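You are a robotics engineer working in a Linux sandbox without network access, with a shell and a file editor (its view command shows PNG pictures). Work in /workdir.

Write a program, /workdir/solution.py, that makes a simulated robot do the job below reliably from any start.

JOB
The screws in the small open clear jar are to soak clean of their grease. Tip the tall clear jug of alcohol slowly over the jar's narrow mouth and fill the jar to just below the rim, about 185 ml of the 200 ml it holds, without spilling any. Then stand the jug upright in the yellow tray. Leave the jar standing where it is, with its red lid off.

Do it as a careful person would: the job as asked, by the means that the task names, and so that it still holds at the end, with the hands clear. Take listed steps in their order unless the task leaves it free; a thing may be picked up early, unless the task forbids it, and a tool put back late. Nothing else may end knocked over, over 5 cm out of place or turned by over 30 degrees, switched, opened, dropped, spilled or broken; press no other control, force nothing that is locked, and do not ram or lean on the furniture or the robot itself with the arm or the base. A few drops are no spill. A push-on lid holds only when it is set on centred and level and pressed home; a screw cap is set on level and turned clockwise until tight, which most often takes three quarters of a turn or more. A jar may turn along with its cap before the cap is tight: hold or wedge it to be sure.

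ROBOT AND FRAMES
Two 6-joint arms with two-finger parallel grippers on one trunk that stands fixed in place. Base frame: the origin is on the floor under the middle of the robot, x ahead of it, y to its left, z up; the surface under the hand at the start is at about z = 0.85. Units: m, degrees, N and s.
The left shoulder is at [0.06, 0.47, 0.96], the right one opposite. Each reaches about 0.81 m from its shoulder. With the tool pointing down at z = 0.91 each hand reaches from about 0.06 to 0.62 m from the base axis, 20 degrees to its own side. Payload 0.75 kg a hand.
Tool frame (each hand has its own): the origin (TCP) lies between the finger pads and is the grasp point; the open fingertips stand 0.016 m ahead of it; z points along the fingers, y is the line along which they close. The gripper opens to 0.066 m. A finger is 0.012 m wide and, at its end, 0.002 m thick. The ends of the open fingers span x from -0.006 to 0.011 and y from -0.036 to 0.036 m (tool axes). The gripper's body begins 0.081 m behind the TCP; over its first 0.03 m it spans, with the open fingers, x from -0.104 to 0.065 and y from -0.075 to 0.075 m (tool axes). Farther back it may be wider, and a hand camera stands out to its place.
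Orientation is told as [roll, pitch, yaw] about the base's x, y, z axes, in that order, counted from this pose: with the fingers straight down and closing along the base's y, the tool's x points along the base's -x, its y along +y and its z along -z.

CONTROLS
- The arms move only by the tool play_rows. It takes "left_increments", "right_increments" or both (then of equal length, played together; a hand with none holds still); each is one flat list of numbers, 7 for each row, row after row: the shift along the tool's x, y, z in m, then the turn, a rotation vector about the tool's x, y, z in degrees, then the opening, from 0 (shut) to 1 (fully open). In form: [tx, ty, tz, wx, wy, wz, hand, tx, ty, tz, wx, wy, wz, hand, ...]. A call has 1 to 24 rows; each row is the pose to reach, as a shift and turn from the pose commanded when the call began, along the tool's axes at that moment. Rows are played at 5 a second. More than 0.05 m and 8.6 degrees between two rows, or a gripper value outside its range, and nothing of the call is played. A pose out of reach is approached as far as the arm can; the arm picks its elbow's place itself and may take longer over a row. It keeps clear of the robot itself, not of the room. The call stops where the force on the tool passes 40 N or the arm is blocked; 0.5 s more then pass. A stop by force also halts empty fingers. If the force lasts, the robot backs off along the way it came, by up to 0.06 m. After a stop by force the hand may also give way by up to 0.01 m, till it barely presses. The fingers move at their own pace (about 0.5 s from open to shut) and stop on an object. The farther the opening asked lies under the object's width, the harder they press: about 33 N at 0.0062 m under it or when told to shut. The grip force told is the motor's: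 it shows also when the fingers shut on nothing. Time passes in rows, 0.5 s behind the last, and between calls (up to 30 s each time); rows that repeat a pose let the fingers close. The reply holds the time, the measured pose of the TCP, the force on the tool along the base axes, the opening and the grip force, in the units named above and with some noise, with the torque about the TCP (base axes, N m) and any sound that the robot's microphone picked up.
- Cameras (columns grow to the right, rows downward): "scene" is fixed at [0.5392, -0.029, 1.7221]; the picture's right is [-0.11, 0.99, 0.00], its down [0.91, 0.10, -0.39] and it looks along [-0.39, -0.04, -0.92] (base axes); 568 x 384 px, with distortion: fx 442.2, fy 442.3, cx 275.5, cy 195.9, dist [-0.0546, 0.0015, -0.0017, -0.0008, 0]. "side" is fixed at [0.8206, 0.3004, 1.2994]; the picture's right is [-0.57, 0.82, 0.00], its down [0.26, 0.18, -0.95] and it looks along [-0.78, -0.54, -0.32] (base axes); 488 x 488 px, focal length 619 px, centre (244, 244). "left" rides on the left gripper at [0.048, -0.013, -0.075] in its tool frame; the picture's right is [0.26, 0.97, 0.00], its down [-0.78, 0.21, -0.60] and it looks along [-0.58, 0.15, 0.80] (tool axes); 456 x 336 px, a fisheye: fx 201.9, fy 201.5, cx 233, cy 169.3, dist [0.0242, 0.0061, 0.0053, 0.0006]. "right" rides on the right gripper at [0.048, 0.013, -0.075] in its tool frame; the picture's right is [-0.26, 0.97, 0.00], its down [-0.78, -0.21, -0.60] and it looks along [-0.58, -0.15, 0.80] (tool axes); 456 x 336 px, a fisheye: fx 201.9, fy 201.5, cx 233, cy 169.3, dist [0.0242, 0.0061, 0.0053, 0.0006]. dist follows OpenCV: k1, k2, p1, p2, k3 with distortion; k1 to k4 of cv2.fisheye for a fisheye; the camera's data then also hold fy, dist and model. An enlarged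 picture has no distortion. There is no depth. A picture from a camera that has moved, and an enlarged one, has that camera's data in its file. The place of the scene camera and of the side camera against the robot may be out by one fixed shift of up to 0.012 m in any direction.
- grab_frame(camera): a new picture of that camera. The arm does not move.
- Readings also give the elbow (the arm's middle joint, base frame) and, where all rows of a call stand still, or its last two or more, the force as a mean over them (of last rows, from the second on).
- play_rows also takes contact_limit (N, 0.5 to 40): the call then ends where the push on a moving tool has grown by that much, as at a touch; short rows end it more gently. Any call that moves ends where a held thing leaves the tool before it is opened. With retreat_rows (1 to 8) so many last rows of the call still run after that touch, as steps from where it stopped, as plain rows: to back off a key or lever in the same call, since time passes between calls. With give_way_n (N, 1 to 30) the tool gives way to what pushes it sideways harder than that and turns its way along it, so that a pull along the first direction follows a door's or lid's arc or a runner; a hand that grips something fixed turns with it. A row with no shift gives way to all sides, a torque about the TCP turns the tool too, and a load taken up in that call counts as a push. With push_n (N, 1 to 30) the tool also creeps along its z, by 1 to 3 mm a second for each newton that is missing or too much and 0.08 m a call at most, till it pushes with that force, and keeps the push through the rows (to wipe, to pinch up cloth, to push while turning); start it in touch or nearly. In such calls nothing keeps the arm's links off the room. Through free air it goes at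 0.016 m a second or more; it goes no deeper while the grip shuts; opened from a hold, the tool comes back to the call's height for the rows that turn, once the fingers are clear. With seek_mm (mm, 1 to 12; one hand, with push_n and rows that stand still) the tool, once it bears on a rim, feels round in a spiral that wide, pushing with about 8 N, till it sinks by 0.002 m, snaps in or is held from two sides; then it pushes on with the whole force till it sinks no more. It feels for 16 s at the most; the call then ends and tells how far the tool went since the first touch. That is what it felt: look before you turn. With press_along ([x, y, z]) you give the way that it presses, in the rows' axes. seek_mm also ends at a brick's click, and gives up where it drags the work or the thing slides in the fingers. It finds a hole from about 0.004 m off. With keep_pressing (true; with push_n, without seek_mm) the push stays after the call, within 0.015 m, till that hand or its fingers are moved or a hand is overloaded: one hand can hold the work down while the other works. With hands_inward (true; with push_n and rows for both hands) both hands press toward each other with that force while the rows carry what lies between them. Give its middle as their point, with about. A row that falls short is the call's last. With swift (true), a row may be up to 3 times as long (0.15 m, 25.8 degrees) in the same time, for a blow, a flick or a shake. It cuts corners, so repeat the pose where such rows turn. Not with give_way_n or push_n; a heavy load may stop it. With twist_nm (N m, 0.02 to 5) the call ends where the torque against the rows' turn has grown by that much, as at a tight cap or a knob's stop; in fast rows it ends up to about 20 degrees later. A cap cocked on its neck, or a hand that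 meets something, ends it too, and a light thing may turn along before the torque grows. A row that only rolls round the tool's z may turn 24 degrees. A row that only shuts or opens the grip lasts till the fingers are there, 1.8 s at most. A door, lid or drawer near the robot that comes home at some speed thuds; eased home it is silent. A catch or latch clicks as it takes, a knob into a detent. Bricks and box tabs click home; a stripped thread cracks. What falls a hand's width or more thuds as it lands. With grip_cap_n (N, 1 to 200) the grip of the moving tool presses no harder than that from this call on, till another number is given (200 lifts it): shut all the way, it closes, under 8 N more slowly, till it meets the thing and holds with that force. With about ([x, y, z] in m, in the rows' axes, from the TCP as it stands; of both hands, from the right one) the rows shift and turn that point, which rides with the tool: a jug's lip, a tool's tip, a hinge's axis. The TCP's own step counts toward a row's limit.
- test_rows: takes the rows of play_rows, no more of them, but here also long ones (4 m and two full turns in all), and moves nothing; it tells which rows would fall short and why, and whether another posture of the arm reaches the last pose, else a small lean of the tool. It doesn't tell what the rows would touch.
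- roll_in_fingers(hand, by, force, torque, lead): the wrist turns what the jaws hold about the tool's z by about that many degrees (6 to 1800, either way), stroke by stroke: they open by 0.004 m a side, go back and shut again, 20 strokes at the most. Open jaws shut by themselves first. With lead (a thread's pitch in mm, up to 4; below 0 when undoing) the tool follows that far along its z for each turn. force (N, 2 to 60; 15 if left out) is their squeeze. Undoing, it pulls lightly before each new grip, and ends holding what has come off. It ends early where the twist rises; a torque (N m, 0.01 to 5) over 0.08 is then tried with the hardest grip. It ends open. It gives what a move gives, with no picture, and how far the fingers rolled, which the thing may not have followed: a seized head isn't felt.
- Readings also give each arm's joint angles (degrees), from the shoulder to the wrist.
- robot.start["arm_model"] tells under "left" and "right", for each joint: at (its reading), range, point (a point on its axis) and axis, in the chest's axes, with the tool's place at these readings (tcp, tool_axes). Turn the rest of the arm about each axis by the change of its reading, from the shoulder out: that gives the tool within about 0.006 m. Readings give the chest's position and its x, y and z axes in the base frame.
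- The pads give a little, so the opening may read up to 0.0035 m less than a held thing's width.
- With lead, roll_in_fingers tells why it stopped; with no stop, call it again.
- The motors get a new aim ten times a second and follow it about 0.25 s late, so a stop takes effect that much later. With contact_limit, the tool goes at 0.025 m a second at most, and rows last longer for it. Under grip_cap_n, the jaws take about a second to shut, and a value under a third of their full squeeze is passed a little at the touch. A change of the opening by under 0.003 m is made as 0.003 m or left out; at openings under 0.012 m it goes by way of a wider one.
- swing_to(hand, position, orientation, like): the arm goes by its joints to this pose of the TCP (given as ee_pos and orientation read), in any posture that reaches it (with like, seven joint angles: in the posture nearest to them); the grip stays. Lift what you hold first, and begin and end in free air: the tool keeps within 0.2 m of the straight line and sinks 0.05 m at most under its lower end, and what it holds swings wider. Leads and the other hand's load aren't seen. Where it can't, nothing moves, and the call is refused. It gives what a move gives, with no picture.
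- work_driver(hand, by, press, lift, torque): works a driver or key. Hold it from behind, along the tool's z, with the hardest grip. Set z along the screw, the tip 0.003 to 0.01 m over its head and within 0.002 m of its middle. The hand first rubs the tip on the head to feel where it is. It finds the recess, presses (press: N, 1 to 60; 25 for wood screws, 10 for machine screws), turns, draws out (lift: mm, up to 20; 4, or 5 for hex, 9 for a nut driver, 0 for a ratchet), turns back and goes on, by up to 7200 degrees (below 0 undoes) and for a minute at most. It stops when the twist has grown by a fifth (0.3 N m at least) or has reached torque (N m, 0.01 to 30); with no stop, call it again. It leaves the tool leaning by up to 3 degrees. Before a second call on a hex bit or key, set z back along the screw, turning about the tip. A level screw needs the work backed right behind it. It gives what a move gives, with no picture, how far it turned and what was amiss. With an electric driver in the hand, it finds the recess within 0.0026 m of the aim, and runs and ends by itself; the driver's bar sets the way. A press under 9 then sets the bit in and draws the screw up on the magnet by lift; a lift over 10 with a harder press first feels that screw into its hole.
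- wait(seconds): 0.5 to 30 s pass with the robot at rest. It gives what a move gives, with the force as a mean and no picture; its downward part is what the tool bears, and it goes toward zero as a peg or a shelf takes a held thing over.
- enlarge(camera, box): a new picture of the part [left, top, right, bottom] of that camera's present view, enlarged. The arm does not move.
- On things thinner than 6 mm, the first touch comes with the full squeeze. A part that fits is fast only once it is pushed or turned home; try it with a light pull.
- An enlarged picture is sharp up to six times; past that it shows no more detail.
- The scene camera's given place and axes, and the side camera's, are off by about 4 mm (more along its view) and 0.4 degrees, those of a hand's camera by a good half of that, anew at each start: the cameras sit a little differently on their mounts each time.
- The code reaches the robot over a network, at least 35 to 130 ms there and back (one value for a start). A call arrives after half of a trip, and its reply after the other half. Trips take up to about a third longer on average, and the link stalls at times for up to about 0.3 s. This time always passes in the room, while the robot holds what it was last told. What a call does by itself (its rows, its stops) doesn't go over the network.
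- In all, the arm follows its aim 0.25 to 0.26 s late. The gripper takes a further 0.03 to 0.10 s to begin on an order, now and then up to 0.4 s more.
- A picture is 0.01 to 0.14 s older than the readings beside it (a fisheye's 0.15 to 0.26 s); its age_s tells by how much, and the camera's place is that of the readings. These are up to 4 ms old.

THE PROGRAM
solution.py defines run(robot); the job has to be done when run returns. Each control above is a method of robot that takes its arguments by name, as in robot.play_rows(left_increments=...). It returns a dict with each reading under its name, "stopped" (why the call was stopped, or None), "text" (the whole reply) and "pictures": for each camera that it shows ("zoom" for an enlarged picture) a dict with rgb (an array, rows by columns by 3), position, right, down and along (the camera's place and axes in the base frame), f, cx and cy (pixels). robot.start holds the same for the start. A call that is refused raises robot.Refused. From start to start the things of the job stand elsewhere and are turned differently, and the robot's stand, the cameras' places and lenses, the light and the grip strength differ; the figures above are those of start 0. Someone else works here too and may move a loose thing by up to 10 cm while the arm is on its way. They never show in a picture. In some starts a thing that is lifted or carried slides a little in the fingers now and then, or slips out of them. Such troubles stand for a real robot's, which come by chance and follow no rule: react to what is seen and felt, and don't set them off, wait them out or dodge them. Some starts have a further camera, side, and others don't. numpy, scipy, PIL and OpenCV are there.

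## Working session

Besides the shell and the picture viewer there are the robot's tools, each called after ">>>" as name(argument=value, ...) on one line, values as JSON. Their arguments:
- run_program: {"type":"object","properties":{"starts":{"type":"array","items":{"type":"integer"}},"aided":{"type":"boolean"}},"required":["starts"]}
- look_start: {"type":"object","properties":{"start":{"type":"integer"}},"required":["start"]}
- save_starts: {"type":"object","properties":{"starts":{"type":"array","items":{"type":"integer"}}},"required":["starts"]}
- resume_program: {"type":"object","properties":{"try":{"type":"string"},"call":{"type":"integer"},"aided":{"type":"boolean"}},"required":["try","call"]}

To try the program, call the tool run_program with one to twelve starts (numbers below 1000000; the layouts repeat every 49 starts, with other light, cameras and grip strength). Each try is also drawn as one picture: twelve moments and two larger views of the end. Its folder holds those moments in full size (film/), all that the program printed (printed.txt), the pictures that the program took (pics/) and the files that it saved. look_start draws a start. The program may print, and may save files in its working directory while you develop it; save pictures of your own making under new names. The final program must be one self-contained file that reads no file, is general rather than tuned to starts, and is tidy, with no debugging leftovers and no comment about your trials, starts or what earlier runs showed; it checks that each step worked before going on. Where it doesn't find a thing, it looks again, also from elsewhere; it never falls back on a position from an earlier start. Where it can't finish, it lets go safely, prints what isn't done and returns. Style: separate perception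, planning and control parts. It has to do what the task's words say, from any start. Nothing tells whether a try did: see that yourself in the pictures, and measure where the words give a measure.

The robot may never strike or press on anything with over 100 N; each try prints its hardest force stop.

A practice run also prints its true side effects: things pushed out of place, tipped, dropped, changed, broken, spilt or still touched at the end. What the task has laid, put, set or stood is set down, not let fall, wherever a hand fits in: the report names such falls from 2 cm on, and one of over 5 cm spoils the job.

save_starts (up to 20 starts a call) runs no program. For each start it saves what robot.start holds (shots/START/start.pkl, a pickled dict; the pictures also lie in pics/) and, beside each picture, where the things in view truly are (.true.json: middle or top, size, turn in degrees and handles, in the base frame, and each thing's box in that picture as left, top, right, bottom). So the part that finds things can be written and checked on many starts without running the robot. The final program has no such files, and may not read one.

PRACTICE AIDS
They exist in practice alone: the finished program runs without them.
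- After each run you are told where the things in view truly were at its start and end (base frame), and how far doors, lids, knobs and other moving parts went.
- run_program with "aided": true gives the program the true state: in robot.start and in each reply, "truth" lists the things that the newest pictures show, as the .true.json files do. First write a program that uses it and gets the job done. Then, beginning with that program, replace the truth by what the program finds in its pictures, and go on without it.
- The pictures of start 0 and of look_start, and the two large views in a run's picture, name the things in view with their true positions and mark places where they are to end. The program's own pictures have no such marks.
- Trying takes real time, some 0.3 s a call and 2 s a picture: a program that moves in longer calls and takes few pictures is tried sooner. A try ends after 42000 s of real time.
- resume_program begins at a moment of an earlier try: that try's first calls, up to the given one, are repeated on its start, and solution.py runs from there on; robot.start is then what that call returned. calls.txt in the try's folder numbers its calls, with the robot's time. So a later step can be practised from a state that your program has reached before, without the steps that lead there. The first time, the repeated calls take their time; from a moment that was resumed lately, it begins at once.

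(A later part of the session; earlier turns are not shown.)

```bash
cd /workdir; cat src/i_carry.py src/k_job.py
```

```text
# ================================================================ control: the jug in a hand

OPEN, HALF_SHUT, SHUT = 0.7, 0.3, 0.0
STANDING_FIT, CLOSE_FIT, HELD_FIT = 0.5, 0.43, 0.42
LEAST_GAP, LEAST_DEPTH = 0.001, 0.013


class Carrier:
    """One arm picking up, carrying and setting down the jug.

    The fixed cameras' places are a little off: offset takes what they show to where this arm finds it.
    """

    def __init__(self, arm, other, bench):
        self.arm, self.other, self.bench = arm, other, bench
        self.grip, self.quality, self.pinched, self.round_wall = None, 1.0, False, False
        self.offset, self.surfaces = np.zeros(3), []

    def holding(self):
        return self.pinched and self.arm.gap > LEAST_GAP

    def lost(self):
        return self.pinched and not self.holding()

    def jug(self):
        return self.arm.pose @ self.grip.held

    def headroom(self, jugs):
        return self.bench.headroom(shifted(jugs, -self.offset))

    def hovering(self, jug):
        """The jug's pose straight above another, as low as it may be carried there."""
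        return shifted(jug, -self.headroom(jug) * UP)

    def sight_standing(self, expected, reach, lean):
        """A picture of the standing jug and its pose. A rim that seems too low is the liquid's edge, mistaken."""
        view = self.arm.look()
        jug, quality = fit_jug(view, expected, reach, reach, lean)
        if quality < (CLOSE_FIT if self.round_wall else STANDING_FIT) or jug[2, 3] < expected[2, 3] - 0.016:
            raise Setback("the jug is not where it stood")
        return view, jug

    def study_standing(self, expected, reach, lean, tolerance):
        """Sights the standing jug, notes the level in it, calibrates the arm by it and returns its pose."""
        view, jug = self.sight_standing(expected, reach, lean)
        self.surfaces.append(jug_surface(view, jug))
        jug = self.arm.calibrate(jug, self.bench.jug, tolerance)
        self.offset = origin(jug) - self.bench.jug
        return jug

    def reach_for(self, lean, tolerance):
        """Brings the open fingers above the jug's wall and returns its pose, which may be so far from its place."""
        arm, links = self.arm, self.arm.links
        self.grip = Grip.pinch(links, lean)
        jug = self.grip.stand(self.bench.jug)[0][0]
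        arm.opening = OPEN
        arm.swing(self.grip.viewing(jug))
        jug = self.study_standing(jug, 0.035, 0.1, tolerance)
        self.grip = reaching_pinch(links, lean, self.surfaces[0][0], jug)
        if self.grip is None:
            raise Setback("the jug is out of reach")
        arm.move(shifted(self.grip.tool(jug), (self.grip.depth() + FINGERS_CLEAR) * UP))
        return self.study_standing(jug, 0.012, 0.05, tolerance)

    def pinch(self, jug):
        """Lowers the fingers round the standing jug's wall and closes them."""
        self.round_wall = True
        for _ in range(3):
            self.arm.move(self.grip.tool(jug), 0.05)
            _, jug = self.sight_standing(jug, 0.006, 0.02)
            if separation(self.arm.pose, self.grip.tool(jug))[0] < 0.003:
                break
        self.grip = Grip(self.arm.links, inverse(self.arm.pose) @ jug)
        self.arm.set_opening(HALF_SHUT, SHUT)
        self.pinched = True
        self.check_hold()

    def rise(self):
        """Lifts the jug till it is high enough to be carried."""
        for _ in range(3):
            if self.headroom(self.jug()) > -0.003:
                break
            self.arm.move(self.grip.tool(self.hovering(self.jug())), 0.04)
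            self.track()

    def pick_up(self, jug):
        self.pinch(jug)
        self.rise()
        self.check_hold()

    def track(self):
        """Takes note of how the jug sits in the fingers, and returns the picture that shows it."""
        if not self.holding():
            raise Slip("the jug is no longer in the fingers")
        view = self.arm.look()
        jug, quality = refine_jug(view, [self.jug()])
        if quality < max(self.quality - 0.05, STANDING_FIT):
            jug, quality = search_held_jug(view, self.jug(), self.arm.pose)
        if quality > HELD_FIT:
            self.grip.held, self.quality = inverse(self.arm.pose) @ jug, quality
        return view

    def check_hold(self):
        view = self.track()
        if self.grip.depth() < LEAST_DEPTH:
            raise Slip("the jug has slid too far in the fingers")
        return view

    def carry(self, goal, checked=True):
        """Takes the jug to a pose, looking at it after each stretch; after a slide, the way is planned anew."""
        for _ in range(5):
            held = self.grip.held
            path = plan_carry(self.grip, self.jug(), goal, self.bench.jar + self.offset, self.headroom,
                              self.other.links.balls(self.other.pose))
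            if path is None:
                raise Setback("there is no free way for the jug")
            for poses in stretches(path, 0.11, 22.0):
                self.arm.follow(poses)
                self.check_hold() if checked else self.track()
                if separation(held, self.grip.held)[0] > 0.008:
                    break
            if separation(self.arm.pose, path[-1])[0] < 0.02:
                return
            self.rise()
        raise Setback("the jug does not get to its place")

    def carry_up(self, goal):
        """Takes the jug to a high pose, keeping it low over bare bench top for as much of the way as it can."""
        stopover = plan_stopover(self.grip, self.bench, self.offset, self.jug(), goal)
        if stopover is not None:
            self.carry(self.hovering(stopover))
        self.carry(goal)

    def standing_at(self, spots, costs):
        """The jug's pose at the best of the bench's spots that it reaches."""
        jug = best_stand(self.grip, spots + self.offset, costs)
        if jug is None:
            raise Setback("there is no place for the jug within reach")
        return jug

    def to_spot(self, costs=None, checked=True):
        """Carries the jug over a free spot of the bench, by default a near one."""
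        spots, crowding = self.bench.free_spots()
        if costs is None:
            costs = crowding + 8 * norm(spots + self.offset - origin(self.jug()))
        jug = self.standing_at(spots, costs)
        self.carry(self.hovering(jug), checked)
        return jug

    def tray_moved(self):
        """Looks whether the tray has been moved, and takes its new place if that shows well enough."""
        view = take_picture(self.arm.robot, "scene")
        if newly_yellow(self.bench.overview, view, self.bench.jug) < 0.0008:
            return False
        self.bench.overview = view
        self.bench.tray, share = find_tray(view)
        if share < 0.8:
            raise Setback("the tray is not where it stood")
        return True

    def to_tray(self):
        """Carries the jug over the tray."""
        self.tray_moved()
        for _ in range(3):
            jug = self.standing_at(*tray_spots(self.bench.tray))
            self.carry(self.hovering(jug), checked=False)
            if not self.tray_moved():
                return jug
        raise Setback("the tray does not stay in its place")

    def lower(self):
        """Lowers the jug in small steps till the arm trails because the jug stands."""
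        arm, start, step = self.arm, self.arm.pose, 0.005
        for depth in np.arange(step, 0.12, step):
            before, aim = arm.pose, shifted(start, -depth * UP)
            try:
                arm.follow(blend(shifted(aim, step * UP), aim, np.arange(1, 4) / 3), in_free_air=False)
            except Stop:
                if depth < 0.012:
                    raise
                arm.move(before, 0.03)
                return
            trail, progress = (origin(arm.pose) - origin(aim))[2], (origin(before) - origin(arm.pose))[2]
            if trail > 1.2 * step and progress < step / 2:
                return
        raise Setback("the jug does not come to stand")

    def set_down(self, jug):
        """Stands the jug from above a standing pose, lets go and returns its place on the bench."""
        self.arm.move(self.grip.tool(shifted(jug, 0.016 * UP)), 0.05)
        self.track()
        self.lower()
        place = origin(self.jug()) - self.offset
        self.let_go()
        return place

    def let_go(self):
        """Opens the fingers, unless the jug has left them, and draws them up out of the jug."""
        arm = self.arm
        if self.holding():
            arm.set_opening(0.15, OPEN)
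        self.pinched = False
        arm.move(shifted(arm.pose, (self.grip.depth() + FINGERS_CLEAR) * UP), 0.05)
        self.round_wall = False
        arm.move(arm.links.drawn_back(arm.pose, 8), 0.12)
# ================================================================ control: the job

MOST_LEGS, MOST_SETBACKS = 14, 7
USUAL_JUG_ML, PLACE_TOLERANCE = 290.0, 0.030


class Job:
    def __init__(self, robot):
        self.robot = robot
        self.arms = {name: Arm(robot, name) for name in ("left", "right")}
        self.filling, self.in_tray, self.dropped = Filling(), False, False
        self.hints, self.failures, self.failed_yaws, self.carrier = [], Counter(), [], None

    def ended(self):
        return self.filling.ended() and self.in_tray

    def step(self):
        """Looks over the bench and, unless the job has ended, takes the jug one leg further."""
        arms = list(self.arms.values())
        bench = survey(self.robot, arms, self.hints)
        self.in_tray = bench.in_tray(bench.jug, -0.008)
        if self.ended():
            return
        brim = tilt_holding(self.filling.in_jug() if self.filling.totals else USUAL_JUG_ML)
        leg = plan_leg([arm.links for arm in arms], bench, brim, self.filling.ended(), self.failures)
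        if leg is None:
            raise Setback("no hand reaches far enough")
        other = next(arm for arm in arms if arm.name != leg.name)
        self.carrier, self.in_tray = Carrier(self.arms[leg.name], other, bench), False
        self.travel(leg, self.carrier)

    def travel(self, leg, carrier):
        """Picks the jug up, pours if the leg says so, and stands it; what fails is noted for the next plan."""
        part = "take"
        try:
            jug = carrier.reach_for(leg.lean, PLACE_TOLERANCE * (1 + 0.3 * sum(self.failures.values())))
            self.filling.note_surfaces(carrier.surfaces)
            if leg.pours and not self.filling.totals:
                raise Setback("the level in the jug does not show")
            carrier.pick_up(jug)
            if leg.pours:
                part = "pour"
                Pour(carrier, self.filling, self.failed_yaws).run()
                part = "take"
            self.hints = [carrier.set_down(carrier.to_tray() if leg.to_tray else carrier.to_spot(leg.spot_costs))]
        except Setback as setback:
            self.failures[part, leg.name, leg.lean] += not (isinstance(setback, Slip) or carrier.lost())
            raise

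    def free_hands(self):
        """Stands a jug that is still held on the bench and draws the fingers out; tells whether that worked."""
        carrier = self.carrier
        for _ in range(3):
            self.dropped = self.dropped or bool(carrier and carrier.lost())
            try:
                if carrier and carrier.holding():
                    carrier.other.park()
                    carrier.arm.recover()
                    carrier.track()
                    carrier.rise()
                    self.hints = [carrier.set_down(carrier.to_spot(checked=False))]
                elif carrier and carrier.round_wall:
                    self.hints = [origin(carrier.jug()) * [1, 1, 0] + (TABLE_Z + JUG_HEIGHT) * UP]
                    carrier.let_go()
                for arm in self.arms.values():
                    arm.park()
                return True
            except Setback as setback:
                print("The hands are not yet free, because", setback)
        return False

    def report(self):
        filling, amount = self.filling, f"about {self.filling.ml:.0f} ml"
        faults = [text for holds, text in (
            (not filling.full(), f"Not done: the jar holds only {amount}."),
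            (filling.run_out and not filling.full(), "The jug has no more to give."),
            (filling.ml > BRIMFUL_ML, "Not as asked: the jar is full to the brim and may have run over."),
            (not filling.seen, f"Not confirmed: the level in the jar did not show; {amount} is only reckoned."),
            (self.dropped, "Not as asked: the jug slipped out of the fingers, and alcohol may have been spilt."),
            (not self.in_tray, "Not done: the jug is not seen standing in the tray.")) if holds]
        print("\n".join(faults) or f"Done: the jar holds {amount} and the jug stands in the tray.")


def run(robot):
    job, setbacks = Job(robot), 0
    for _ in range(MOST_LEGS):
        try:
            job.step()
        except Setback as setback:
            print("A step failed, because", setback)
            setbacks += MOST_SETBACKS / 2 if isinstance(setback, Missing) else 1
            if not job.free_hands() or setbacks >= MOST_SETBACKS:
                break
        if job.ended():
            break
    else:
        job.free_hands()
    job.report()
```

```bash
cd /workdir; cat src/j_pour.py src/d_liquid.py
```

```text
# ================================================================ control: the pour

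WANTED_ML, ENOUGH_ML, BRIMFUL_ML = 185.0, 178.0, 198.0
FIRST_PORTION_ML, SAFE_PORTION_ML, DREGS_ML, VOLUME_MARGIN = 115.0, 45.0, 25.0, 5.0
SURFACE_FOUND, LEVEL_FOUND = 0.18, 0.1
FAR, NEAR = 0.032, 0.008


class Filling:
    """What is known of the liquid.

    ml is in the jar, and seen tells whether a camera has confirmed that. totals lists each sighting of the jug's
    level as the millilitres in both vessels and how clearly the level showed.
    """

    def __init__(self):
        self.ml, self.seen, self.run_out, self.totals = 0.0, True, False, []

    def note_surfaces(self, surfaces):
        self.totals += [(jug_volume(depth) + self.ml, clearness) for depth, clearness in surfaces
                        if clearness > SURFACE_FOUND]

    def in_jug(self):
        """Millilitres in the jug, erring high: then the flow starts late rather than early."""
        totals, clearness = np.array(self.totals).T
        return consensus(totals, 3 / clearness)[0] - self.ml + VOLUME_MARGIN

    def full(self):
        return self.ml >= ENOUGH_ML

    def ended(self):
        return self.full() or self.run_out

    def next_portion(self):
        """First the greater part, then what is missing; only half of that while the level is not seen."""
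        if FIRST_PORTION_ML - self.ml > SAFE_PORTION_ML:
            return FIRST_PORTION_ML - self.ml
        missing = WANTED_ML - self.ml
        return missing if self.seen or missing < SAFE_PORTION_ML else missing / 2


class Pour:
    """Tips the jug over the jar while the other hand's camera watches.

    ring is the jar's ring where the pouring arm finds it, seen_ring the same where the watching camera shows it.
    """

    def __init__(self, carrier, filling, failed_yaws):
        self.carrier, self.filling, self.failed_yaws = carrier, filling, failed_yaws
        self.arm, self.watcher = carrier.arm, carrier.other
        self.plan = self.wide = self.ring = self.seen_ring = self.volume = None

    def brim(self):
        return tilt_holding(self.volume)

    def look_for_jar(self):
        """Takes the jar's new place if the scene camera shows it elsewhere."""
        robot, bench = self.arm.robot, self.carrier.bench
        scene = take_picture(robot, "scene")
        jar = find_jar(scene, lambda point, reach: enlarge(robot, "scene", scene, point, reach))
        if jar is not None and 0.005 < norm(jar - bench.jar) < 0.13:
            bench.jar = jar

    def choose_direction(self):
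        carrier, bench = self.carrier, self.carrier.bench
        self.plan = plan_pour(carrier.grip, self.watcher.links, bench.jar + carrier.offset, self.brim(),
                              bench.clutter.room, LEAST_EASE, self.failed_yaws)
        if self.plan is None:
            raise Setback("the jar is out of reach")

    def take_places(self):
        """Brings the jug to its waiting place and the other hand to where it sees the jar."""
        carrier, bench = self.carrier, self.carrier.bench
        carrier.grip = carrier.grip.skewed(self.plan.skew)
        carrier.carry_up(self.plan.stage)
        self.watcher.swing(self.plan.watch)
        self.wide = take_picture(self.arm.robot, self.watcher.name)
        ring, share = fit_ring(self.closer(bench.jar, 0.12), standing(bench.jar), 0.075, 0.03, 0.1)
        if share > 0.3:
            ring, share = fit_ring(self.closer(origin(ring), 0.05), ring, 0.006, 0.015, 0.1)
        if share < JAR_FOUND:
            raise Setback("the jar is not where it stood")
        self.ring = standing(bench.jar + carrier.offset)
        self.seen_ring = pose(turn_onto(UP, axis_of(ring)) @ turn(UP, self.plan.yaw), origin(ring))

    def closer(self, point, reach):
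        return enlarge(self.arm.robot, self.watcher.name, self.wide, point, reach)

    def sight_from_side(self, reach):
        jug = self.carrier.jug()
        guess = self.seen_ring @ inverse(facing(self.ring, jug)) @ jug
        middle = 0.75 * apply(guess, -0.5 * JUG_HEIGHT * UP) + 0.25 * origin(self.seen_ring)
        zoom = self.closer(middle, 0.095 + reach / 2)
        ring, share = fit_ring(zoom, self.seen_ring)
        if share < 0.35 or norm(origin(ring) - origin(self.seen_ring)) > 0.008:
            raise Setback("the jar has moved")
        return Sighting(zoom, self.seen_ring, guess, reach)

    def sight_from_above(self, sighting, beside, reach):
        bench, yaw = self.carrier.bench, self.plan.yaw
        middle = bench.jar + turn(UP, yaw) @ sighting.at(beside)[:3] - 0.065 * heading(yaw)
        zoom = enlarge(self.arm.robot, "scene", bench.overview, middle, 0.095 + reach / 2)
        return sighting.from_above(zoom, bench.jar, yaw, beside, reach + 0.008)

    def measure(self, reach):
        """Updates the ring's pose, searching so far from what is expected; tells whether the cameras agree.

        Three cameras and the arm's own readings vote on the lip's sideways offset and on the tilt.
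        """
        view = self.carrier.check_hold()
        jug, up = self.carrier.jug(), axis_of(self.ring)
        expected, sighting = lip_state(self.ring, jug), self.sight_from_side(reach)
        if sighting.quality < 0.28 or norm((sighting.at(expected[1]) - expected)[:3]) > reach + 0.004:
            return False
        offsets = [(expected[1], 0.4 * reach), (sighting.state[1], 0.008)]
        tilts = [(expected[3], 0.3 + 40 * reach), (sighting.state[3], 0.9)]
        from_hand = sighting.from_hand(view, jug, up)
        if from_hand is not None:
            offsets.append((from_hand, 0.0026))
        beside, tilt, quality = self.sight_from_above(sighting, expected[1], reach)
        if quality > 0.25:
            offsets.append((beside, 0.002 if quality > 0.45 else 0.004))
        if quality > 0.45:
            tilts.append((tilt, 0.6))
        beside, agree = consensus(*zip(*offsets))
        state = np.append(sighting.at(beside)[:3], consensus(*zip(*tilts))[0])
        self.ring = ring_for(state, jug, up)
        return bool(agree[2:].any() and agree.sum() > 1)

    def locate(self, reach):
        if not (self.measure(reach) or self.measure(max(reach, 2 * NEAR))):
            raise Setback("the cameras do not agree on where the lip is")

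    def line_up(self):
        """Brings the lip down over the mouth, at a tilt safely short of pouring."""
        yaw, brim = self.plan.yaw, self.brim()
        self.carrier.carry(approach_pose(self.ring, yaw, brim))
        self.locate(FAR)
        for short, raised in LINE_UP:
            jug = pouring_pose(self.ring, yaw, brim - short, brim, raised)
            self.arm.move(self.carrier.grip.tool(jug), 0.02, 4.0)
            self.locate(NEAR)
        self.carrier.offset[:2] = (origin(self.ring) - self.carrier.bench.jar)[:2]

    def tilts(self, tools):
        return angle_between(axis_of(self.ring), axis_of(np.asarray(tools) @ self.carrier.grip.held))

    def take_stock(self, amount, doubt):
        """Books an amount as poured, and puts that right by the level that the watching camera shows."""
        self.volume -= amount
        self.filling.ml += amount
        views = []
        for _ in range(4):
            views.append(self.closer(apply(self.seen_ring, -0.015 * UP), 0.055))
            time.sleep(0.08)
        ml, clearness = jar_content(views, self.seen_ring, self.filling.ml, doubt)
        self.filling.seen = clearness > LEVEL_FOUND
        if self.filling.seen:
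            self.filling.ml = ml

    def portion(self, wanted):
        """Pours in one steady move that ends with the flow cut off, reads the level and returns the tool's poses."""
        carrier, start = self.carrier, self.arm.pose
        tools = carrier.grip.tool(plan_portion(self.ring, self.plan.yaw, self.volume, self.tilts(start), wanted))
        if self.arm.links.ease(tools).min() < -2:
            raise Setback("the pour is out of reach")
        try:
            self.arm.follow(tools)
        except Setback:
            amount = max(self.volume - jug_holds(self.tilts(self.arm.pose)), 0.0)
            if carrier.holding():
                self.stop_flow()
            self.take_stock(amount, 40.0)
            raise
        self.take_stock(poured(self.volume, self.tilts([start, *tools])), 12.0)
        return [start, *tools]

    def stop_flow(self):
        """Tips the jug back about its lip from wherever it is, rising so that its wall stays clear of the jar."""
        up, jug = axis_of(self.ring), self.carrier.jug()
        lip, back = lip_of(jug, up), turn(np.cross(axis_of(jug), up), CUT_OFF_TILT * CUT_OFF)
        self.arm.follow(pose(back, lip - back @ lip + np.outer(0.01 * CUT_OFF, up)) @ self.arm.pose)

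    def fill(self):
        """Pours in portions till the level is right or the jug has run out.

        The jug may give in the fingers as it tips, so what is left in it is reckoned from how it sits afterwards.
        """
        for _ in range(5):
            volume = self.volume
            tools = self.portion(self.filling.next_portion())
            self.filling.run_out = self.volume < DREGS_ML
            if self.filling.ended():
                return
            self.locate(NEAR)
            self.volume = volume - poured(volume, self.tilts(tools))
        raise Setback("the level in the jar does not rise")

    def withdraw(self):
        """Raises the jug off the jar and sends the watching hand away."""
        if self.carrier.holding() and self.ring is not None:
            self.arm.recover()
            self.carrier.track()
            self.carrier.carry(self.plan.stage, checked=False)
        self.watcher.park()

    def run(self):
        """Fills the jar; where the cameras fail to guide the lip, it tries from another direction."""
        for last in (False, False, True):
            self.volume, self.ring = self.filling.in_jug(), None
            self.look_for_jar()
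            self.choose_direction()
            try:
                self.take_places()
                self.line_up()
                return self.fill()
            except Setback as setback:
                if isinstance(setback, Slip) or not self.carrier.holding():
                    raise
                self.failed_yaws.append(self.plan.yaw)
                if last or self.filling.ended():
                    raise
                print("Pouring from another direction, because", setback)
            finally:
                self.withdraw()

# ================================================================ perception: the liquid

JUG_DEPTH = 0.116
JUG_ML_PER_M3 = 1.06e6


def jug_bore(depth):
    """The jug's inner radius at a depth below its rim."""
    return JUG_RIM_R - JUG_WALL - JUG_TAPER * depth


def jug_volume(depth):
    """Millilitres in the upright jug when the surface lies at this depth below the rim."""
    a, b = jug_bore(depth), jug_bore(JUG_DEPTH)
    return JUG_ML_PER_M3 * np.pi * (JUG_DEPTH - depth) * (a * a + a * b + b * b) / 3


def jug_holds(tilt):
    """Millilitres that the jug holds below its lip at a tilt."""
    depth = (np.arange(100) + 0.5) / 100 * JUG_DEPTH
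    r = jug_bore(depth)
    a = np.clip((jug_bore(0) - depth / np.tan(np.radians(np.asarray(tilt))[..., None])) / r, -1, 1)
    return JUG_ML_PER_M3 * JUG_DEPTH * (r * r * (np.arccos(a) - a * np.sqrt(1 - a * a))).mean(-1)


TILTS = np.arange(87.0, 20.0, -1.0)
HELD_AT_TILTS = jug_holds(TILTS)


def tilt_holding(volume):
    """The tilt at which this much liquid just reaches the lip."""
    return float(np.interp(volume, HELD_AT_TILTS, TILTS))


def jug_surface(view, jug):
    """The depth of the liquid's surface below the standing jug's rim, and how clearly its edge shows."""
    depths = np.arange(0.025, 0.108, 0.0005)
    image = np.log(view.channels(0.8)[0] + 20)
    s = spokes(axis_of(jug), 90)
    points = origin(jug) - depths[:, None, None] * axis_of(jug) + jug_bore(depths)[:, None, None] * s
    uv, normals = trace(view, points, np.cross(s, axis_of(jug)))
    darker_inside = sample(image, uv + 1.2 * normals) - sample(image, uv - 1.2 * normals)
    scores = (np.tanh(darker_inside / 0.06) * sample(view.lit(), uv)).mean(1)
    return float(depths[scores.argmax()]), float(scores.max())


JAR_ML = 200.0
LEVEL_STEP = 0.0005
LEVELS = np.arange(0.004 - RING_HEIGHT, RING_TO_MOUTH + 1e-6, LEVEL_STEP)


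def jar_bore(level):
    """The jar's inner radius at a height above its ring."""
    return np.interp(level, [-0.018, -0.002], [JAR_BODY_R - 0.002, JAR_NECK_R - 0.002])


JAR_VOLUMES = JAR_ML * np.cumsum(jar_bore(LEVELS) ** 2) / np.sum(jar_bore(LEVELS) ** 2)


def unrest(views):
    """From 0 to 1, how much each pixel changes over pictures taken one after another from the same place."""
    frames = np.array([np.log(cv2.GaussianBlur(view.rgb, (0, 0), 1.2) + 20) for view in views])
    frames -= np.median(frames - frames[0], axis=(1, 2), keepdims=True)
    spread = norm(frames.std(0))
    slope = norm(norm(np.stack(np.gradient(frames.mean(0), axis=(0, 1)), -1)))
    change = (spread / (3 * np.median(spread) + 0.3 * slope)) ** 2
    return np.float32(change / (1 + change))


def jar_content(views, ring, expected, doubt):
    """Millilitres in the jar, and how clearly that shows, from quick pictures taken just after pouring.

    The liquid is as clear as the jar, but its surface still ripples while all else stands still.
    """
    view, up = views[0], axis_of(ring)
    moving, clear = unrest(views), np.float32(view.redness() < 0.25)
    away = unit(np.cross(up, np.cross(origin(ring) - view.position, up)))
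    heights = LEVELS[0] + np.arange(-16, len(LEVELS) + 16) * LEVEL_STEP
    window, scores = np.linspace(1, 0.2, 16), 0
    for side in (1, -1):
        wall = side * jar_bore(heights)[:, None, None] * (turn(up, np.linspace(-70, 70, 57)) @ away)
        uv = view.project(origin(ring) + heights[:, None, None] * up + wall)
        weights = sample(clear, uv)
        sums = [(sample(moving, uv) * weights).mean(1), weights.mean(1) + 1e-3]
        below, above = (np.divide(*(np.convolve(s, kernel, "valid") for s in sums))
                        for kernel in (np.append(np.zeros(17), window), np.append(window[::-1], np.zeros(17))))
        scores = scores + side * (below - above) / 2
    scores = cv2.GaussianBlur(scores, (0, 0), 2.5).ravel()
    best = (scores - 0.01 * ((JAR_VOLUMES - expected) / doubt) ** 2).argmax()
    return float(JAR_VOLUMES[best]), float(scores[best])
```

```bash
cd /workdir; cat src/f_plan.py
```

```text
# ================================================================ planning: holding and carrying the jug

YAWS = np.arange(-180.0, 180.0, 10.0)
FINGERS_CLEAR = 0.026
JUG_HULL = np.vstack([cylinder_points([(-0.5 * JUG_HEIGHT, JUG_RIM_R), (-JUG_HEIGHT, JUG_FOOT_R)]), -JUG_HEIGHT * UP])
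JUG_BALLS, JUG_BALL_RADII = np.outer([-0.02, -0.06, -0.10], UP), np.full(3, 0.045)


def jar_gap(jug, jar):
    """The gap between the jug and the jar whose ring is centred at jar."""
    p = apply(inverse(jug), JAR_POINTS + jar)
    beside = norm(p[..., :2]) - JUG_RIM_R - JUG_TAPER * p[..., 2]
    beyond = np.maximum(p[..., 2], -JUG_HEIGHT - p[..., 2])
    outside = np.hypot(np.maximum(beside, 0), np.maximum(beyond, 0))
    return (outside + np.minimum(np.maximum(beside, beyond), 0)).min(-1)


class Grip:
    """How an arm holds the jug: held is the jug's pose in the tool frame."""

    def __init__(self, links, held):
        self.links, self.held = links, held

    @classmethod
    def pinch(cls, links, lean, surface=0.054):
        """A pinch on the wall as deep as it stays dry, with the jug on the side that the hand's camera sees best.

        Leaning the fingers along the wall gains reach, but holds less steadily.
        """
        depth = float(np.clip(surface - 0.020, 0.018, 0.034 - 0.0003 * lean))
        x, y = links.side * np.array([0, 1.0, 0]), links.side * np.array([1.0, 0, 0])
        R = turn([0, 1, 0], -np.degrees(JUG_TAPER)) @ np.column_stack([x, y, -UP]) @ turn([0, 1, 0], -lean)
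        radius = JUG_RIM_R - JUG_WALL / 2 - JUG_TAPER * depth
        pads = 0.004 + 0.4 * depth * np.tan(np.radians(lean))
        return cls(links, inverse(pose(R, [-radius, 0, -depth] - pads * x)))

    def skewed(self, skew):
        """The same hold, with the lip this far round the rim from the point opposite the fingers."""
        opposite = azimuth(self.links.side * self.held[1, :3])
        return Grip(self.links, self.held @ pose(turn(UP, opposite + skew), np.zeros(3)))

    def depth(self):
        """How far below the rim the fingers hold."""
        return float(-origin(inverse(self.held))[2])

    def tool(self, jug):
        return jug @ inverse(self.held)

    def ease(self, jug):
        return self.links.ease(self.tool(jug))

    def viewing(self, jug):
        """A tool pose above the standing jug that shows it clear of the fingers, as nearly as the arm reaches."""
        tool = self.tool(jug)
        clear = shifted(tool, origin(jug) - apply(tool, [-0.005, 0.03 * self.links.side, 0.095]))
        tools = blend(clear, self.links.drawn_back(tool, 13), np.linspace(0, 1, 11))
        return tools[np.minimum(self.links.ease(tools), PLAN_EASE).argmax()]

    def balls(self, jug):
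        """Centres and radii of balls that enclose the arm and the jug."""
        return (np.concatenate([self.links.balls(self.tool(jug)), apply(jug, JUG_BALLS)], -2),
                np.append(ARM_RADII, JUG_BALL_RADII))

    def stand(self, places):
        """For each place of its rim's centre, the standing jug's pose that this grip reaches best, and the ease."""
        places = np.atleast_2d(places)
        jugs = pose(turn(UP, YAWS), places[:, None])
        tools = self.tool(jugs)
        ease = np.minimum(self.links.ease(tools), self.links.ease(shifted(tools, (self.depth() + FINGERS_CLEAR) * UP)))
        best = (np.minimum(ease, 25) - np.abs(self.links.joints(tools)[..., 5])).argmax(1)
        return jugs[np.arange(len(places)), best], ease[np.arange(len(places)), best]

    def stance(self, jug):
        """The wrist's place with the jug's yaw, tilt and roll."""
        angles = Rotation.from_matrix(jug[:3, :3]).as_euler("ZYX", degrees=True)
        return np.append(self.links.wrist(self.tool(jug)), angles)

    def jug_at(self, stances):
        R = Rotation.from_euler("ZYX", stances[..., 3:].reshape(-1, 3), degrees=True).as_matrix()
        R = R.reshape(stances.shape[:-1] + (3, 3)) @ self.held[:3, :3].T
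        return pose(R, stances[..., :3] + self.links.hand * R[..., :, 2]) @ self.held


def reaching_pinch(links, lean, surface, jug):
    """The pinch on a standing jug with the least lean, from a given one on, that is within reach; or None."""
    for more in (0, 4, 8, 12):
        grip = Grip.pinch(links, lean + more, surface)
        if links.ease(shifted(grip.tool(jug), np.outer([0, grip.depth() + FINGERS_CLEAR], UP))).min() > 2:
            return grip
    return None


def plan_carry(grip, start, goal, jar, headroom, other_arm):
    """Tool poses that take the held jug between two poses clear of the bench, the jar and the other arm, or None.

    headroom(jugs) tells how much lower the jug could safely be. The way is a cubic curve, improved by random search,
    that keeps the jug as low and as upright as it can: that is where a slip does least harm.
    """
    a, b = grip.stance(start), grip.stance(goal)
    twists = np.degrees([grip.links.joints(grip.tool(jug))[5] for jug in (start, goal)])
    expected = wrapped(grip.links.waist(grip.tool(goal)) - grip.links.waist(grip.tool(start))) - twists[1] + twists[0]
    b[3] = a[3] + expected + wrapped(b[3] - a[3] - expected)

    def along(inner, samples):
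        s = np.linspace(0, 1, samples)[:, None]
        return grip.jug_at((1 - s) ** 3 * a + 3 * s * (1 - s) * (np.hstack([1 - s, s]) @ inner) + s ** 3 * b)

    def short_of(values, wanted, slack):
        """By how much each way falls below what is wanted, or below what its ends allow."""
        return np.maximum(min(wanted, values[0, 0] - slack, values[0, -1] - slack) - values.min(1), 0)

    random, count, best = np.random.default_rng(0), 160, np.linspace(a, b, 4)[1:3]
    for spread in (1.0, 1.0, 0.5, 0.3, 0.15):
        sizes = np.linspace(0, spread, count)[:, None, None] * np.append([0.16] * 3, 0.7 * np.abs(b - a)[3:])
        inner = best + random.uniform(-1, 1, (count, 2, 6)) * sizes
        inner[..., 3:] = np.clip(inner[..., 3:], np.minimum(a, b)[3:], np.maximum(a, b)[3:])
        jugs = along(inner, 25)
        ease = grip.ease(jugs)
        faults = (short_of(ease, LEAST_EASE, 0.5) / 500 + short_of(headroom(jugs), 0.0, 0.001) +
                  short_of(jar_gap(jugs, jar), 0.03, 0.002) +
                  short_of(ball_gap(*grip.balls(jugs), other_arm, ARM_RADII), 0.03, 0.005))
        feet = apply(jugs, -JUG_HEIGHT * UP)
        fall = feet[:, 1:, 2] - TABLE_Z + 0.001 * angle_between(axis_of(jugs[:, 1:]), UP)
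        steps = np.diff(feet, axis=1)
        cost = ((norm(steps) * np.interp(fall, [0.03, 0.05, 0.25], [0.5, 3.0, 7.0])).sum(1) +
                norm(np.diff(steps, axis=1)).sum(1) + 0.02 * short_of(ease, 2 * PLAN_EASE, 0.0) + 100 * faults)
        best, fault = inner[cost.argmin()], faults[cost.argmin()]
    return grip.tool(along(best, 80)) if fault < 0.003 else None


# ================================================================ planning: the pour

STAGE_TILT, LAST_TILT = 28.0, 82.0
STAGE_FOOT_Z = TABLE_Z + JAR_HEIGHT + 0.022
WALL_CLEARANCE = 0.003
AIM_AFTER_BRIM, AIM_AHEAD = [2.0, 7.0], [0.0005, -0.004]
APPROACH, LINE_UP = (10.0, 0.022), ((8.0, 0.008), (6.5, 0.0))
ONSET_RATE, ONSET_TILT, TIP_RATE = 14.0, 4.0, 6.5
CUT_OFF = eased(4)
CUT_OFF_TILT, CUT_OFF_RISE, PORTION_SINK = 11.0, 0.002, 0.003
FLOW_PER_SQUARE_DEGREE, CLING_TILT = 1.2, 1.8
SKEW_COSTS = {0: 0.0, 20: 0.1, -20: 0.1, 35: 0.35, -35: 0.35, 50: 0.8, -50: 0.8}


def pouring_pose(ring, yaw, tilt, brim, raised=0.0):
    """The jug at a tilt over the jar, its wall just clear of the jar's rim.

    brim is the tilt at which the liquid first reaches the lip. The first thin flow clings to the wall and runs
    back along it, a full flow leaps forward, so the lip starts beyond the mouth's middle and then draws back.
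    """
    up, tilt = axis_of(ring), np.asarray(tilt, float)
    ahead = np.interp(tilt - brim, AIM_AFTER_BRIM, AIM_AHEAD)
    slope = np.radians(90 - tilt) - JUG_TAPER
    height = RING_TO_MOUTH + (JAR_NECK_R + ahead) * np.tan(slope) + WALL_CLEARANCE / np.cos(slope) + raised
    lip = origin(ring) + ahead[..., None] * (heading(yaw) @ turn_onto(UP, up).T) + height[..., None] * up
    return jug_pose(lip, yaw, tilt, up)


def portion_tilts(start, brim, peak):
    """The jug's tilt in each row of one portion: up to the peak, or as far as one call gets, and back.

    A mere trickle breaks up into spray, so the flow is started and cut off promptly and kept steady in between.
    """
    flowing = np.clip(brim + ONSET_TILT, start, peak)
    times = np.cumsum([0, (flowing - start) / ONSET_RATE, (peak - flowing) / TIP_RATE])
    duration = min(times[-1], (ROWS_PER_CALL - len(CUT_OFF)) / ROWS_PER_SECOND)
    rows = max(2, round(duration * ROWS_PER_SECOND))
    tilts = np.interp(np.linspace(0, duration, rows + 1)[1:], times, [start, flowing, peak])
    return np.append(tilts, tilts[-1] - CUT_OFF_TILT * CUT_OFF)


def poured(volume, tilts):
    """Millilitres that leave the jug along rows of tilts: its lip is a weir, with the head given by the tilt."""
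    left, steps = volume, 4
    for tilt in np.interp(np.arange(0.5 / steps, len(tilts) - 1, 1 / steps), np.arange(len(tilts)), tilts):
        head = max(tilt - tilt_holding(left), CLING_TILT)
        left -= FLOW_PER_SQUARE_DEGREE * (head ** 2 - CLING_TILT ** 2) / (steps * ROWS_PER_SECOND)
    return volume - left


def plan_portion(ring, yaw, volume, start, wanted):
    """The jug's pose in each row of a portion of so many millilitres.

    The poses sink a little on the way, because the arm rises as the jug gets lighter.
    """
    brim = tilt_holding(volume)
    low, high = max(start, brim), LAST_TILT + 4
    for _ in range(12):
        peak = (low + high) / 2
        tilts = portion_tilts(start, brim, peak)
        low, high = (peak, high) if poured(volume, [start, *tilts]) < wanted else (low, peak)
    back = np.append(np.zeros(len(tilts) - len(CUT_OFF)), CUT_OFF)
    sunk = np.interp(np.maximum.accumulate(tilts), [start, peak], [0, PORTION_SINK])
    return pouring_pose(ring, yaw, tilts, brim + (tilts - brim) * back, CUT_OFF_RISE * back - sunk)


def approach_pose(ring, yaw, brim):
    """The jug over the jar, not yet pouring, with room for what is not yet known precisely."""
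    short, raised = APPROACH
    return pouring_pose(ring, yaw, brim - short, brim, raised)


def stage_pose(grip, jar, yaw):
    """Where the slightly tipped jug waits: above the jar's height and as near to the jar as the arm reaches."""
    lip = jar - 0.03 * heading(yaw)
    lip[2] = STAGE_FOOT_Z + JUG_HEIGHT * np.cos(np.radians(STAGE_TILT))
    inwards = heading(azimuth(grip.links.shoulder - jar))
    jugs = jug_pose(lip + np.arange(0, 0.2, 0.01)[:, None] * inwards, yaw, STAGE_TILT)
    return jugs[np.minimum(grip.ease(jugs), PLAN_EASE + 4).argmax()]


def watching_poses(links, jar, yaw):
    """Tool poses, each with a cost, from which the other hand sees the jar's neck and the jug from the side.

    The hand is upside down, so that its camera lies low, and looks through the gap between its open fingers.
    """
    bearing, distance, pitch = mesh([-130, -115, -100, -85, -70, -55, 55, 70, 85, 100, 115, 130],
                                    [0.23, 0.27, 0.31, 0.35, 0.39], [10, 18, 26]).T
    back = np.cos(np.radians(16)) * heading(yaw + bearing) + np.sin(np.radians(16)) * UP
    eyes = jar + 0.015 * UP + distance[:, None] * back
    sight = unit(jar + 0.015 * UP - 0.03 * heading(yaw) - eyes) @ turn(UP, -8 * links.side).T
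    y = unit(np.cross(UP, sight))
    z = (turn(y, pitch) @ sight[:, :, None])[..., 0]
    R = np.stack([np.cross(y, z), y, z], -1)
    cost = 0.4 * ((np.abs(bearing) - 90) / 30) ** 2 + 4 * (distance - 0.23) + 0.015 * (pitch - 10)
    return pose(R, eyes - R @ links.camera), cost


def plan_watch(links, grip, jugs, jar, yaw):
    """The best pose for the watching hand while the jug goes through these poses, with its cost; or None."""
    poses, cost = watching_poses(links, jar, yaw)
    balls, radii = grip.balls(jugs)
    eyes = apply(poses, links.camera)
    sight = np.linspace(jar + 0.01 * UP, eyes, 12, axis=1)
    hand = len(HAND_BALLS)
    usable = ((links.ease(poses) >= PLAN_EASE) &
              (ball_gap(links.balls(poses)[:, None], ARM_RADII, balls, radii).min(1) > 0.035) &
              (ball_gap(sight[:, None], np.zeros(12), balls[:, :hand], radii[:hand]).min(1) > 0.005))
    for i in sorted(np.flatnonzero(usable), key=lambda i: cost[i]):
        way = links.balls(links.by_joints(links.tool(PARK_JOINTS), poses[i], 14))
        if ball_gap(way, ARM_RADII, balls[0], radii).min() > 0.03 and (way[..., 2] - ARM_RADII).min() > TABLE_Z + 0.09:
            return poses[i], cost[i]
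    return None


class PourPlan:
    def __init__(self, cost, yaw, skew, stage, watch):
        self.cost, self.yaw, self.skew, self.stage, self.watch = cost, yaw, skew, stage, watch


def plan_pour(grip, watcher, jar, brim, room, least_ease, failed_yaws=()):
    """The best direction in which to pour with this grip, or None. room(points) tells how free the bench is."""
    ring, tilts = standing(jar), np.linspace(brim - LINE_UP[-1][0], LAST_TILT, 8)
    jugs = np.array([[approach_pose(ring, yaw, brim), *pouring_pose(ring, yaw, tilts, brim)] for yaw in YAWS])
    costs = []
    for skew, skew_cost in SKEW_COSTS.items():
        tools = grip.skewed(skew).tool(jugs)
        ease = grip.links.ease(tools).min(1)
        joint_steps = np.degrees(np.abs(np.diff(grip.links.joints(tools[:, 1:]), axis=1))).max((1, 2))
        costs.append(np.where(ease >= least_ease, skew_cost + 0.06 * np.maximum(20 - ease, 0), np.inf) +
                     0.25 * np.maximum(joint_steps / (tilts[1] - tilts[0]) - 1.3, 0) ** 2)
    crowded = np.maximum(1 - room(apply(jugs[:, 1], [JUG_FOOT_R, 0, -JUG_HEIGHT])) / 0.035, 0)
    failures = sum(np.abs(wrapped(YAWS - failed)) < 15 for failed in failed_yaws)
    skews, costs = np.array(list(SKEW_COSTS))[np.argmin(costs, 0)], np.min(costs, 0) + 1.2 * crowded + 2 * failures
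    best = None
    for i in np.argsort(costs):
        if costs[i] < (best.cost if best else np.inf):
            skewed = grip.skewed(skews[i])
            stage = stage_pose(skewed, jar, YAWS[i])
            watch = plan_watch(watcher, skewed, np.array([stage, *jugs[i, ::2]]), jar, YAWS[i])
            if watch and (best is None or costs[i] + watch[1] < best.cost):
                best = PourPlan(costs[i] + watch[1], YAWS[i], skews[i], stage, watch[0])
    return best


# ================================================================ planning: which hand does what

TAKING_COSTS = {0: 0.0, 10: 0.1, 20: 0.3, 30: 1.0, 38: 4.0}
POURING_COSTS = {0: 0.0, 10: 0.2, 20: 1.4}
STEADY_LEAN, RELAY_COST = 22, 1.3
LOW_LIFT, HIGH_LIFT = 0.022, 0.052
PLACES = KDTree(mesh(np.arange(0.23, 0.58, 0.015), np.arange(-0.45, 0.46, 0.015), [TABLE_Z + JUG_HEIGHT]))
LEAST_ROOM, AMPLE_ROOM = JUG_FOOT_R + 0.016, JUG_FOOT_R + 0.035
HIGH_WAY_COST, LOW_WAY_COST = 6.0, 0.5


class Bench:
    """Where things stand: the centres of the jug's rim and the jar's ring, the tray's pose and the clutter."""

    def __init__(self, jug, jar, tray, clutter, overview):
        self.jug, self.jar, self.tray, self.clutter, self.overview = jug, jar, tray, clutter, overview

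    def in_tray(self, place, margin):
        """Whether the jug, standing at a place, keeps this far from the tray's sides."""
        return bool((np.abs(apply(inverse(self.tray), place)[:2]) < TRAY_HALF - JUG_FOOT_R - margin).all())

    def headroom(self, jugs):
        """How much lower the carried jug could be: it may pass low over bare bench top, higher over the rest."""
        points = apply(jugs, JUG_HULL)
        beside_tray = (np.abs((points - origin(self.tray)) @ self.tray[:3, :2]) - TRAY_HALF).max(-1)
        lift = np.interp(np.minimum(self.clutter.room(points), beside_tray), [0.012, 0.03], [HIGH_LIFT, LOW_LIFT])
        return (points[..., 2] - TABLE_Z - lift).min(-1)

    def room(self, places):
        return np.minimum(self.clutter.room(places), norm((places - self.jar)[:, :2]) - JAR_BODY_R - 0.015)

    def free_spots(self):
        """Places (of the jug's rim) on bare bench top where the jug may be stood for a while, each with a cost."""
        spots = PLACES.data[(self.room(PLACES.data) > LEAST_ROOM) & (PLACES.data[:, 0] > 0.31)]
        return spots, 30 * np.maximum(AMPLE_ROOM - self.room(spots), 0)

    def way_costs(self, starts, ends):
        """What the best way from each of some places to each of others costs.

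        A jug that slips low over bare bench top comes to stand, while one that slips anywhere else falls over.
        """
        per_metre = np.interp(self.room(PLACES.data), [LEAST_ROOM, AMPLE_ROOM], [HIGH_WAY_COST, LOW_WAY_COST])
        i, j = PLACES.query_pairs(0.035, output_type="ndarray").T
        steps = norm(PLACES.data[i] - PLACES.data[j]) * (per_metre[i] + per_metre[j]) / 2
        costs = csgraph.dijkstra(csr_matrix((steps, (i, j)), (PLACES.n,) * 2), False, PLACES.query(starts)[1])
        return costs[..., PLACES.query(ends)[1]]


def tray_spots(tray):
    """Places (of the jug's rim) for the jug standing in the tray, each with a cost."""
    shifts = mesh(np.linspace(-0.04, 0.04, 9), [-0.01, 0, 0.01], [JUG_HEIGHT + TRAY_FLOOR - TRAY_HEIGHT])
    return apply(tray, shifts), 4 * np.abs(shifts[:, 0]) + 30 * np.abs(shifts[:, 1])


def strain(ease):
    """What it costs to take or stand the jug with so little ease."""
    return np.where(ease >= LEAST_EASE, 0.02 * np.maximum(20 - ease, 0) + 0.4 * np.maximum(PLAN_EASE - ease, 0), np.inf)


def best_stand(grip, spots, costs):
    """The jug's pose at the cheapest spot that the grip reaches, or None."""
    if not len(spots):
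        return None
    jugs, ease = grip.stand(spots)
    costs = costs + strain(ease)
    return jugs[costs.argmin()] if np.isfinite(costs.min()) else None


def plan_stopover(grip, bench, offset, start, goal):
    """The jug's standing pose at a spot that a low way leads to and that leaves less of a high way to go; or None."""
    here, there = (apply(jug, -JUG_HEIGHT * UP) - offset for jug in (start, goal))
    spots = bench.free_spots()[0]
    nearer = norm((here - there)[:2]) - norm((spots - there)[:, :2])
    gain = HIGH_WAY_COST * nearer - 2.5 * bench.way_costs(here, spots)
    return best_stand(grip, spots[gain > 0.1] + offset, -gain[gain > 0.1])


class Leg:
    """One trip of the jug in one hand: whether it pours on the way, and whether it ends in the tray.

    If it does not, spot_costs tells how good each of the bench's free spots is for the legs that follow.
    """

    def __init__(self, name, lean, pours, to_tray, spot_costs):
        self.name, self.lean, self.pours, self.to_tray, self.spot_costs = name, lean, pours, to_tray, spot_costs


def plan_leg(linkages, bench, brim, filled, failures):
    """The first leg of the cheapest way to finish the job, handing the jug over on the bench if need be; or None.

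    failures counts, for a hand with its lean, how often taking or pouring went wrong before.
    """
    spots, spot_costs = bench.free_spots()
    places = np.vstack([bench.jug, bench.jar, spots])
    spot_costs = np.append([np.inf, np.inf], spot_costs + RELAY_COST)
    ways, way_to_tray = bench.way_costs(places, places), bench.way_costs(origin(bench.tray), places)
    in_tray, tray_costs = tray_spots(bench.tray)
    choices, taking, leaving, placing, pouring = [], [], [], [], []
    for links, other in (linkages, linkages[::-1]):
        for lean in TAKING_COSTS:
            grip, lifted, plan = Grip.pinch(links, lean), Grip.pinch(links, min(lean, STEADY_LEAN)), None
            choices.append((links.name, lean))
            taking.append(strain(grip.stand(places)[1]) + TAKING_COSTS[lean] + 0.7 * failures["take", links.name, lean])
            leaving.append(strain(lifted.stand(places)[1]))
            placing.append(way_to_tray + (tray_costs + strain(lifted.stand(in_tray)[1])).min())
            if lean in POURING_COSTS and not filled:
                plan = plan_pour(grip, other, bench.jar, brim, bench.clutter.room, LEAST_EASE + 4)
            cost = np.full(len(places), np.inf)
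            if plan:
                rest = leaving[-1] + HIGH_WAY_COST * norm((places - origin(plan.stage))[:, :2])
                cost = (ways + rest).min(1) + plan.cost + POURING_COSTS[lean] + 2 * failures["pour", links.name, lean]
            pouring.append(cost)

    def with_relays(direct):
        """The least cost of going on with each hold from each place, at once or by way of spots, and from each spot."""
        onward = direct
        for _ in range(3):
            from_spot = spot_costs + (taking + onward).min(0)
            onward = np.minimum(direct, (ways + (leaving + from_spot)[:, None]).min(2))
        return onward, from_spot

    at_jug, at_jar = 0, 1
    ending, to_finish = with_relays(np.array(placing))
    pouring = pouring + ending[:, [at_jar]]
    onward, to_pour = (ending, to_finish) if filled else with_relays(pouring)
    costs = (taking + onward)[:, at_jug]
    i = costs.argmin()
    if not np.isfinite(costs[i]):
        return None
    pours = pouring[i, at_jug] <= onward[i, at_jug]
    last, place = filled or pours, at_jar if pours else at_jug
    return Leg(*choices[i], pours, last and placing[i][place] <= ending[i, place],
               (ways[place] + (to_finish if last else to_pour))[2:])
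```

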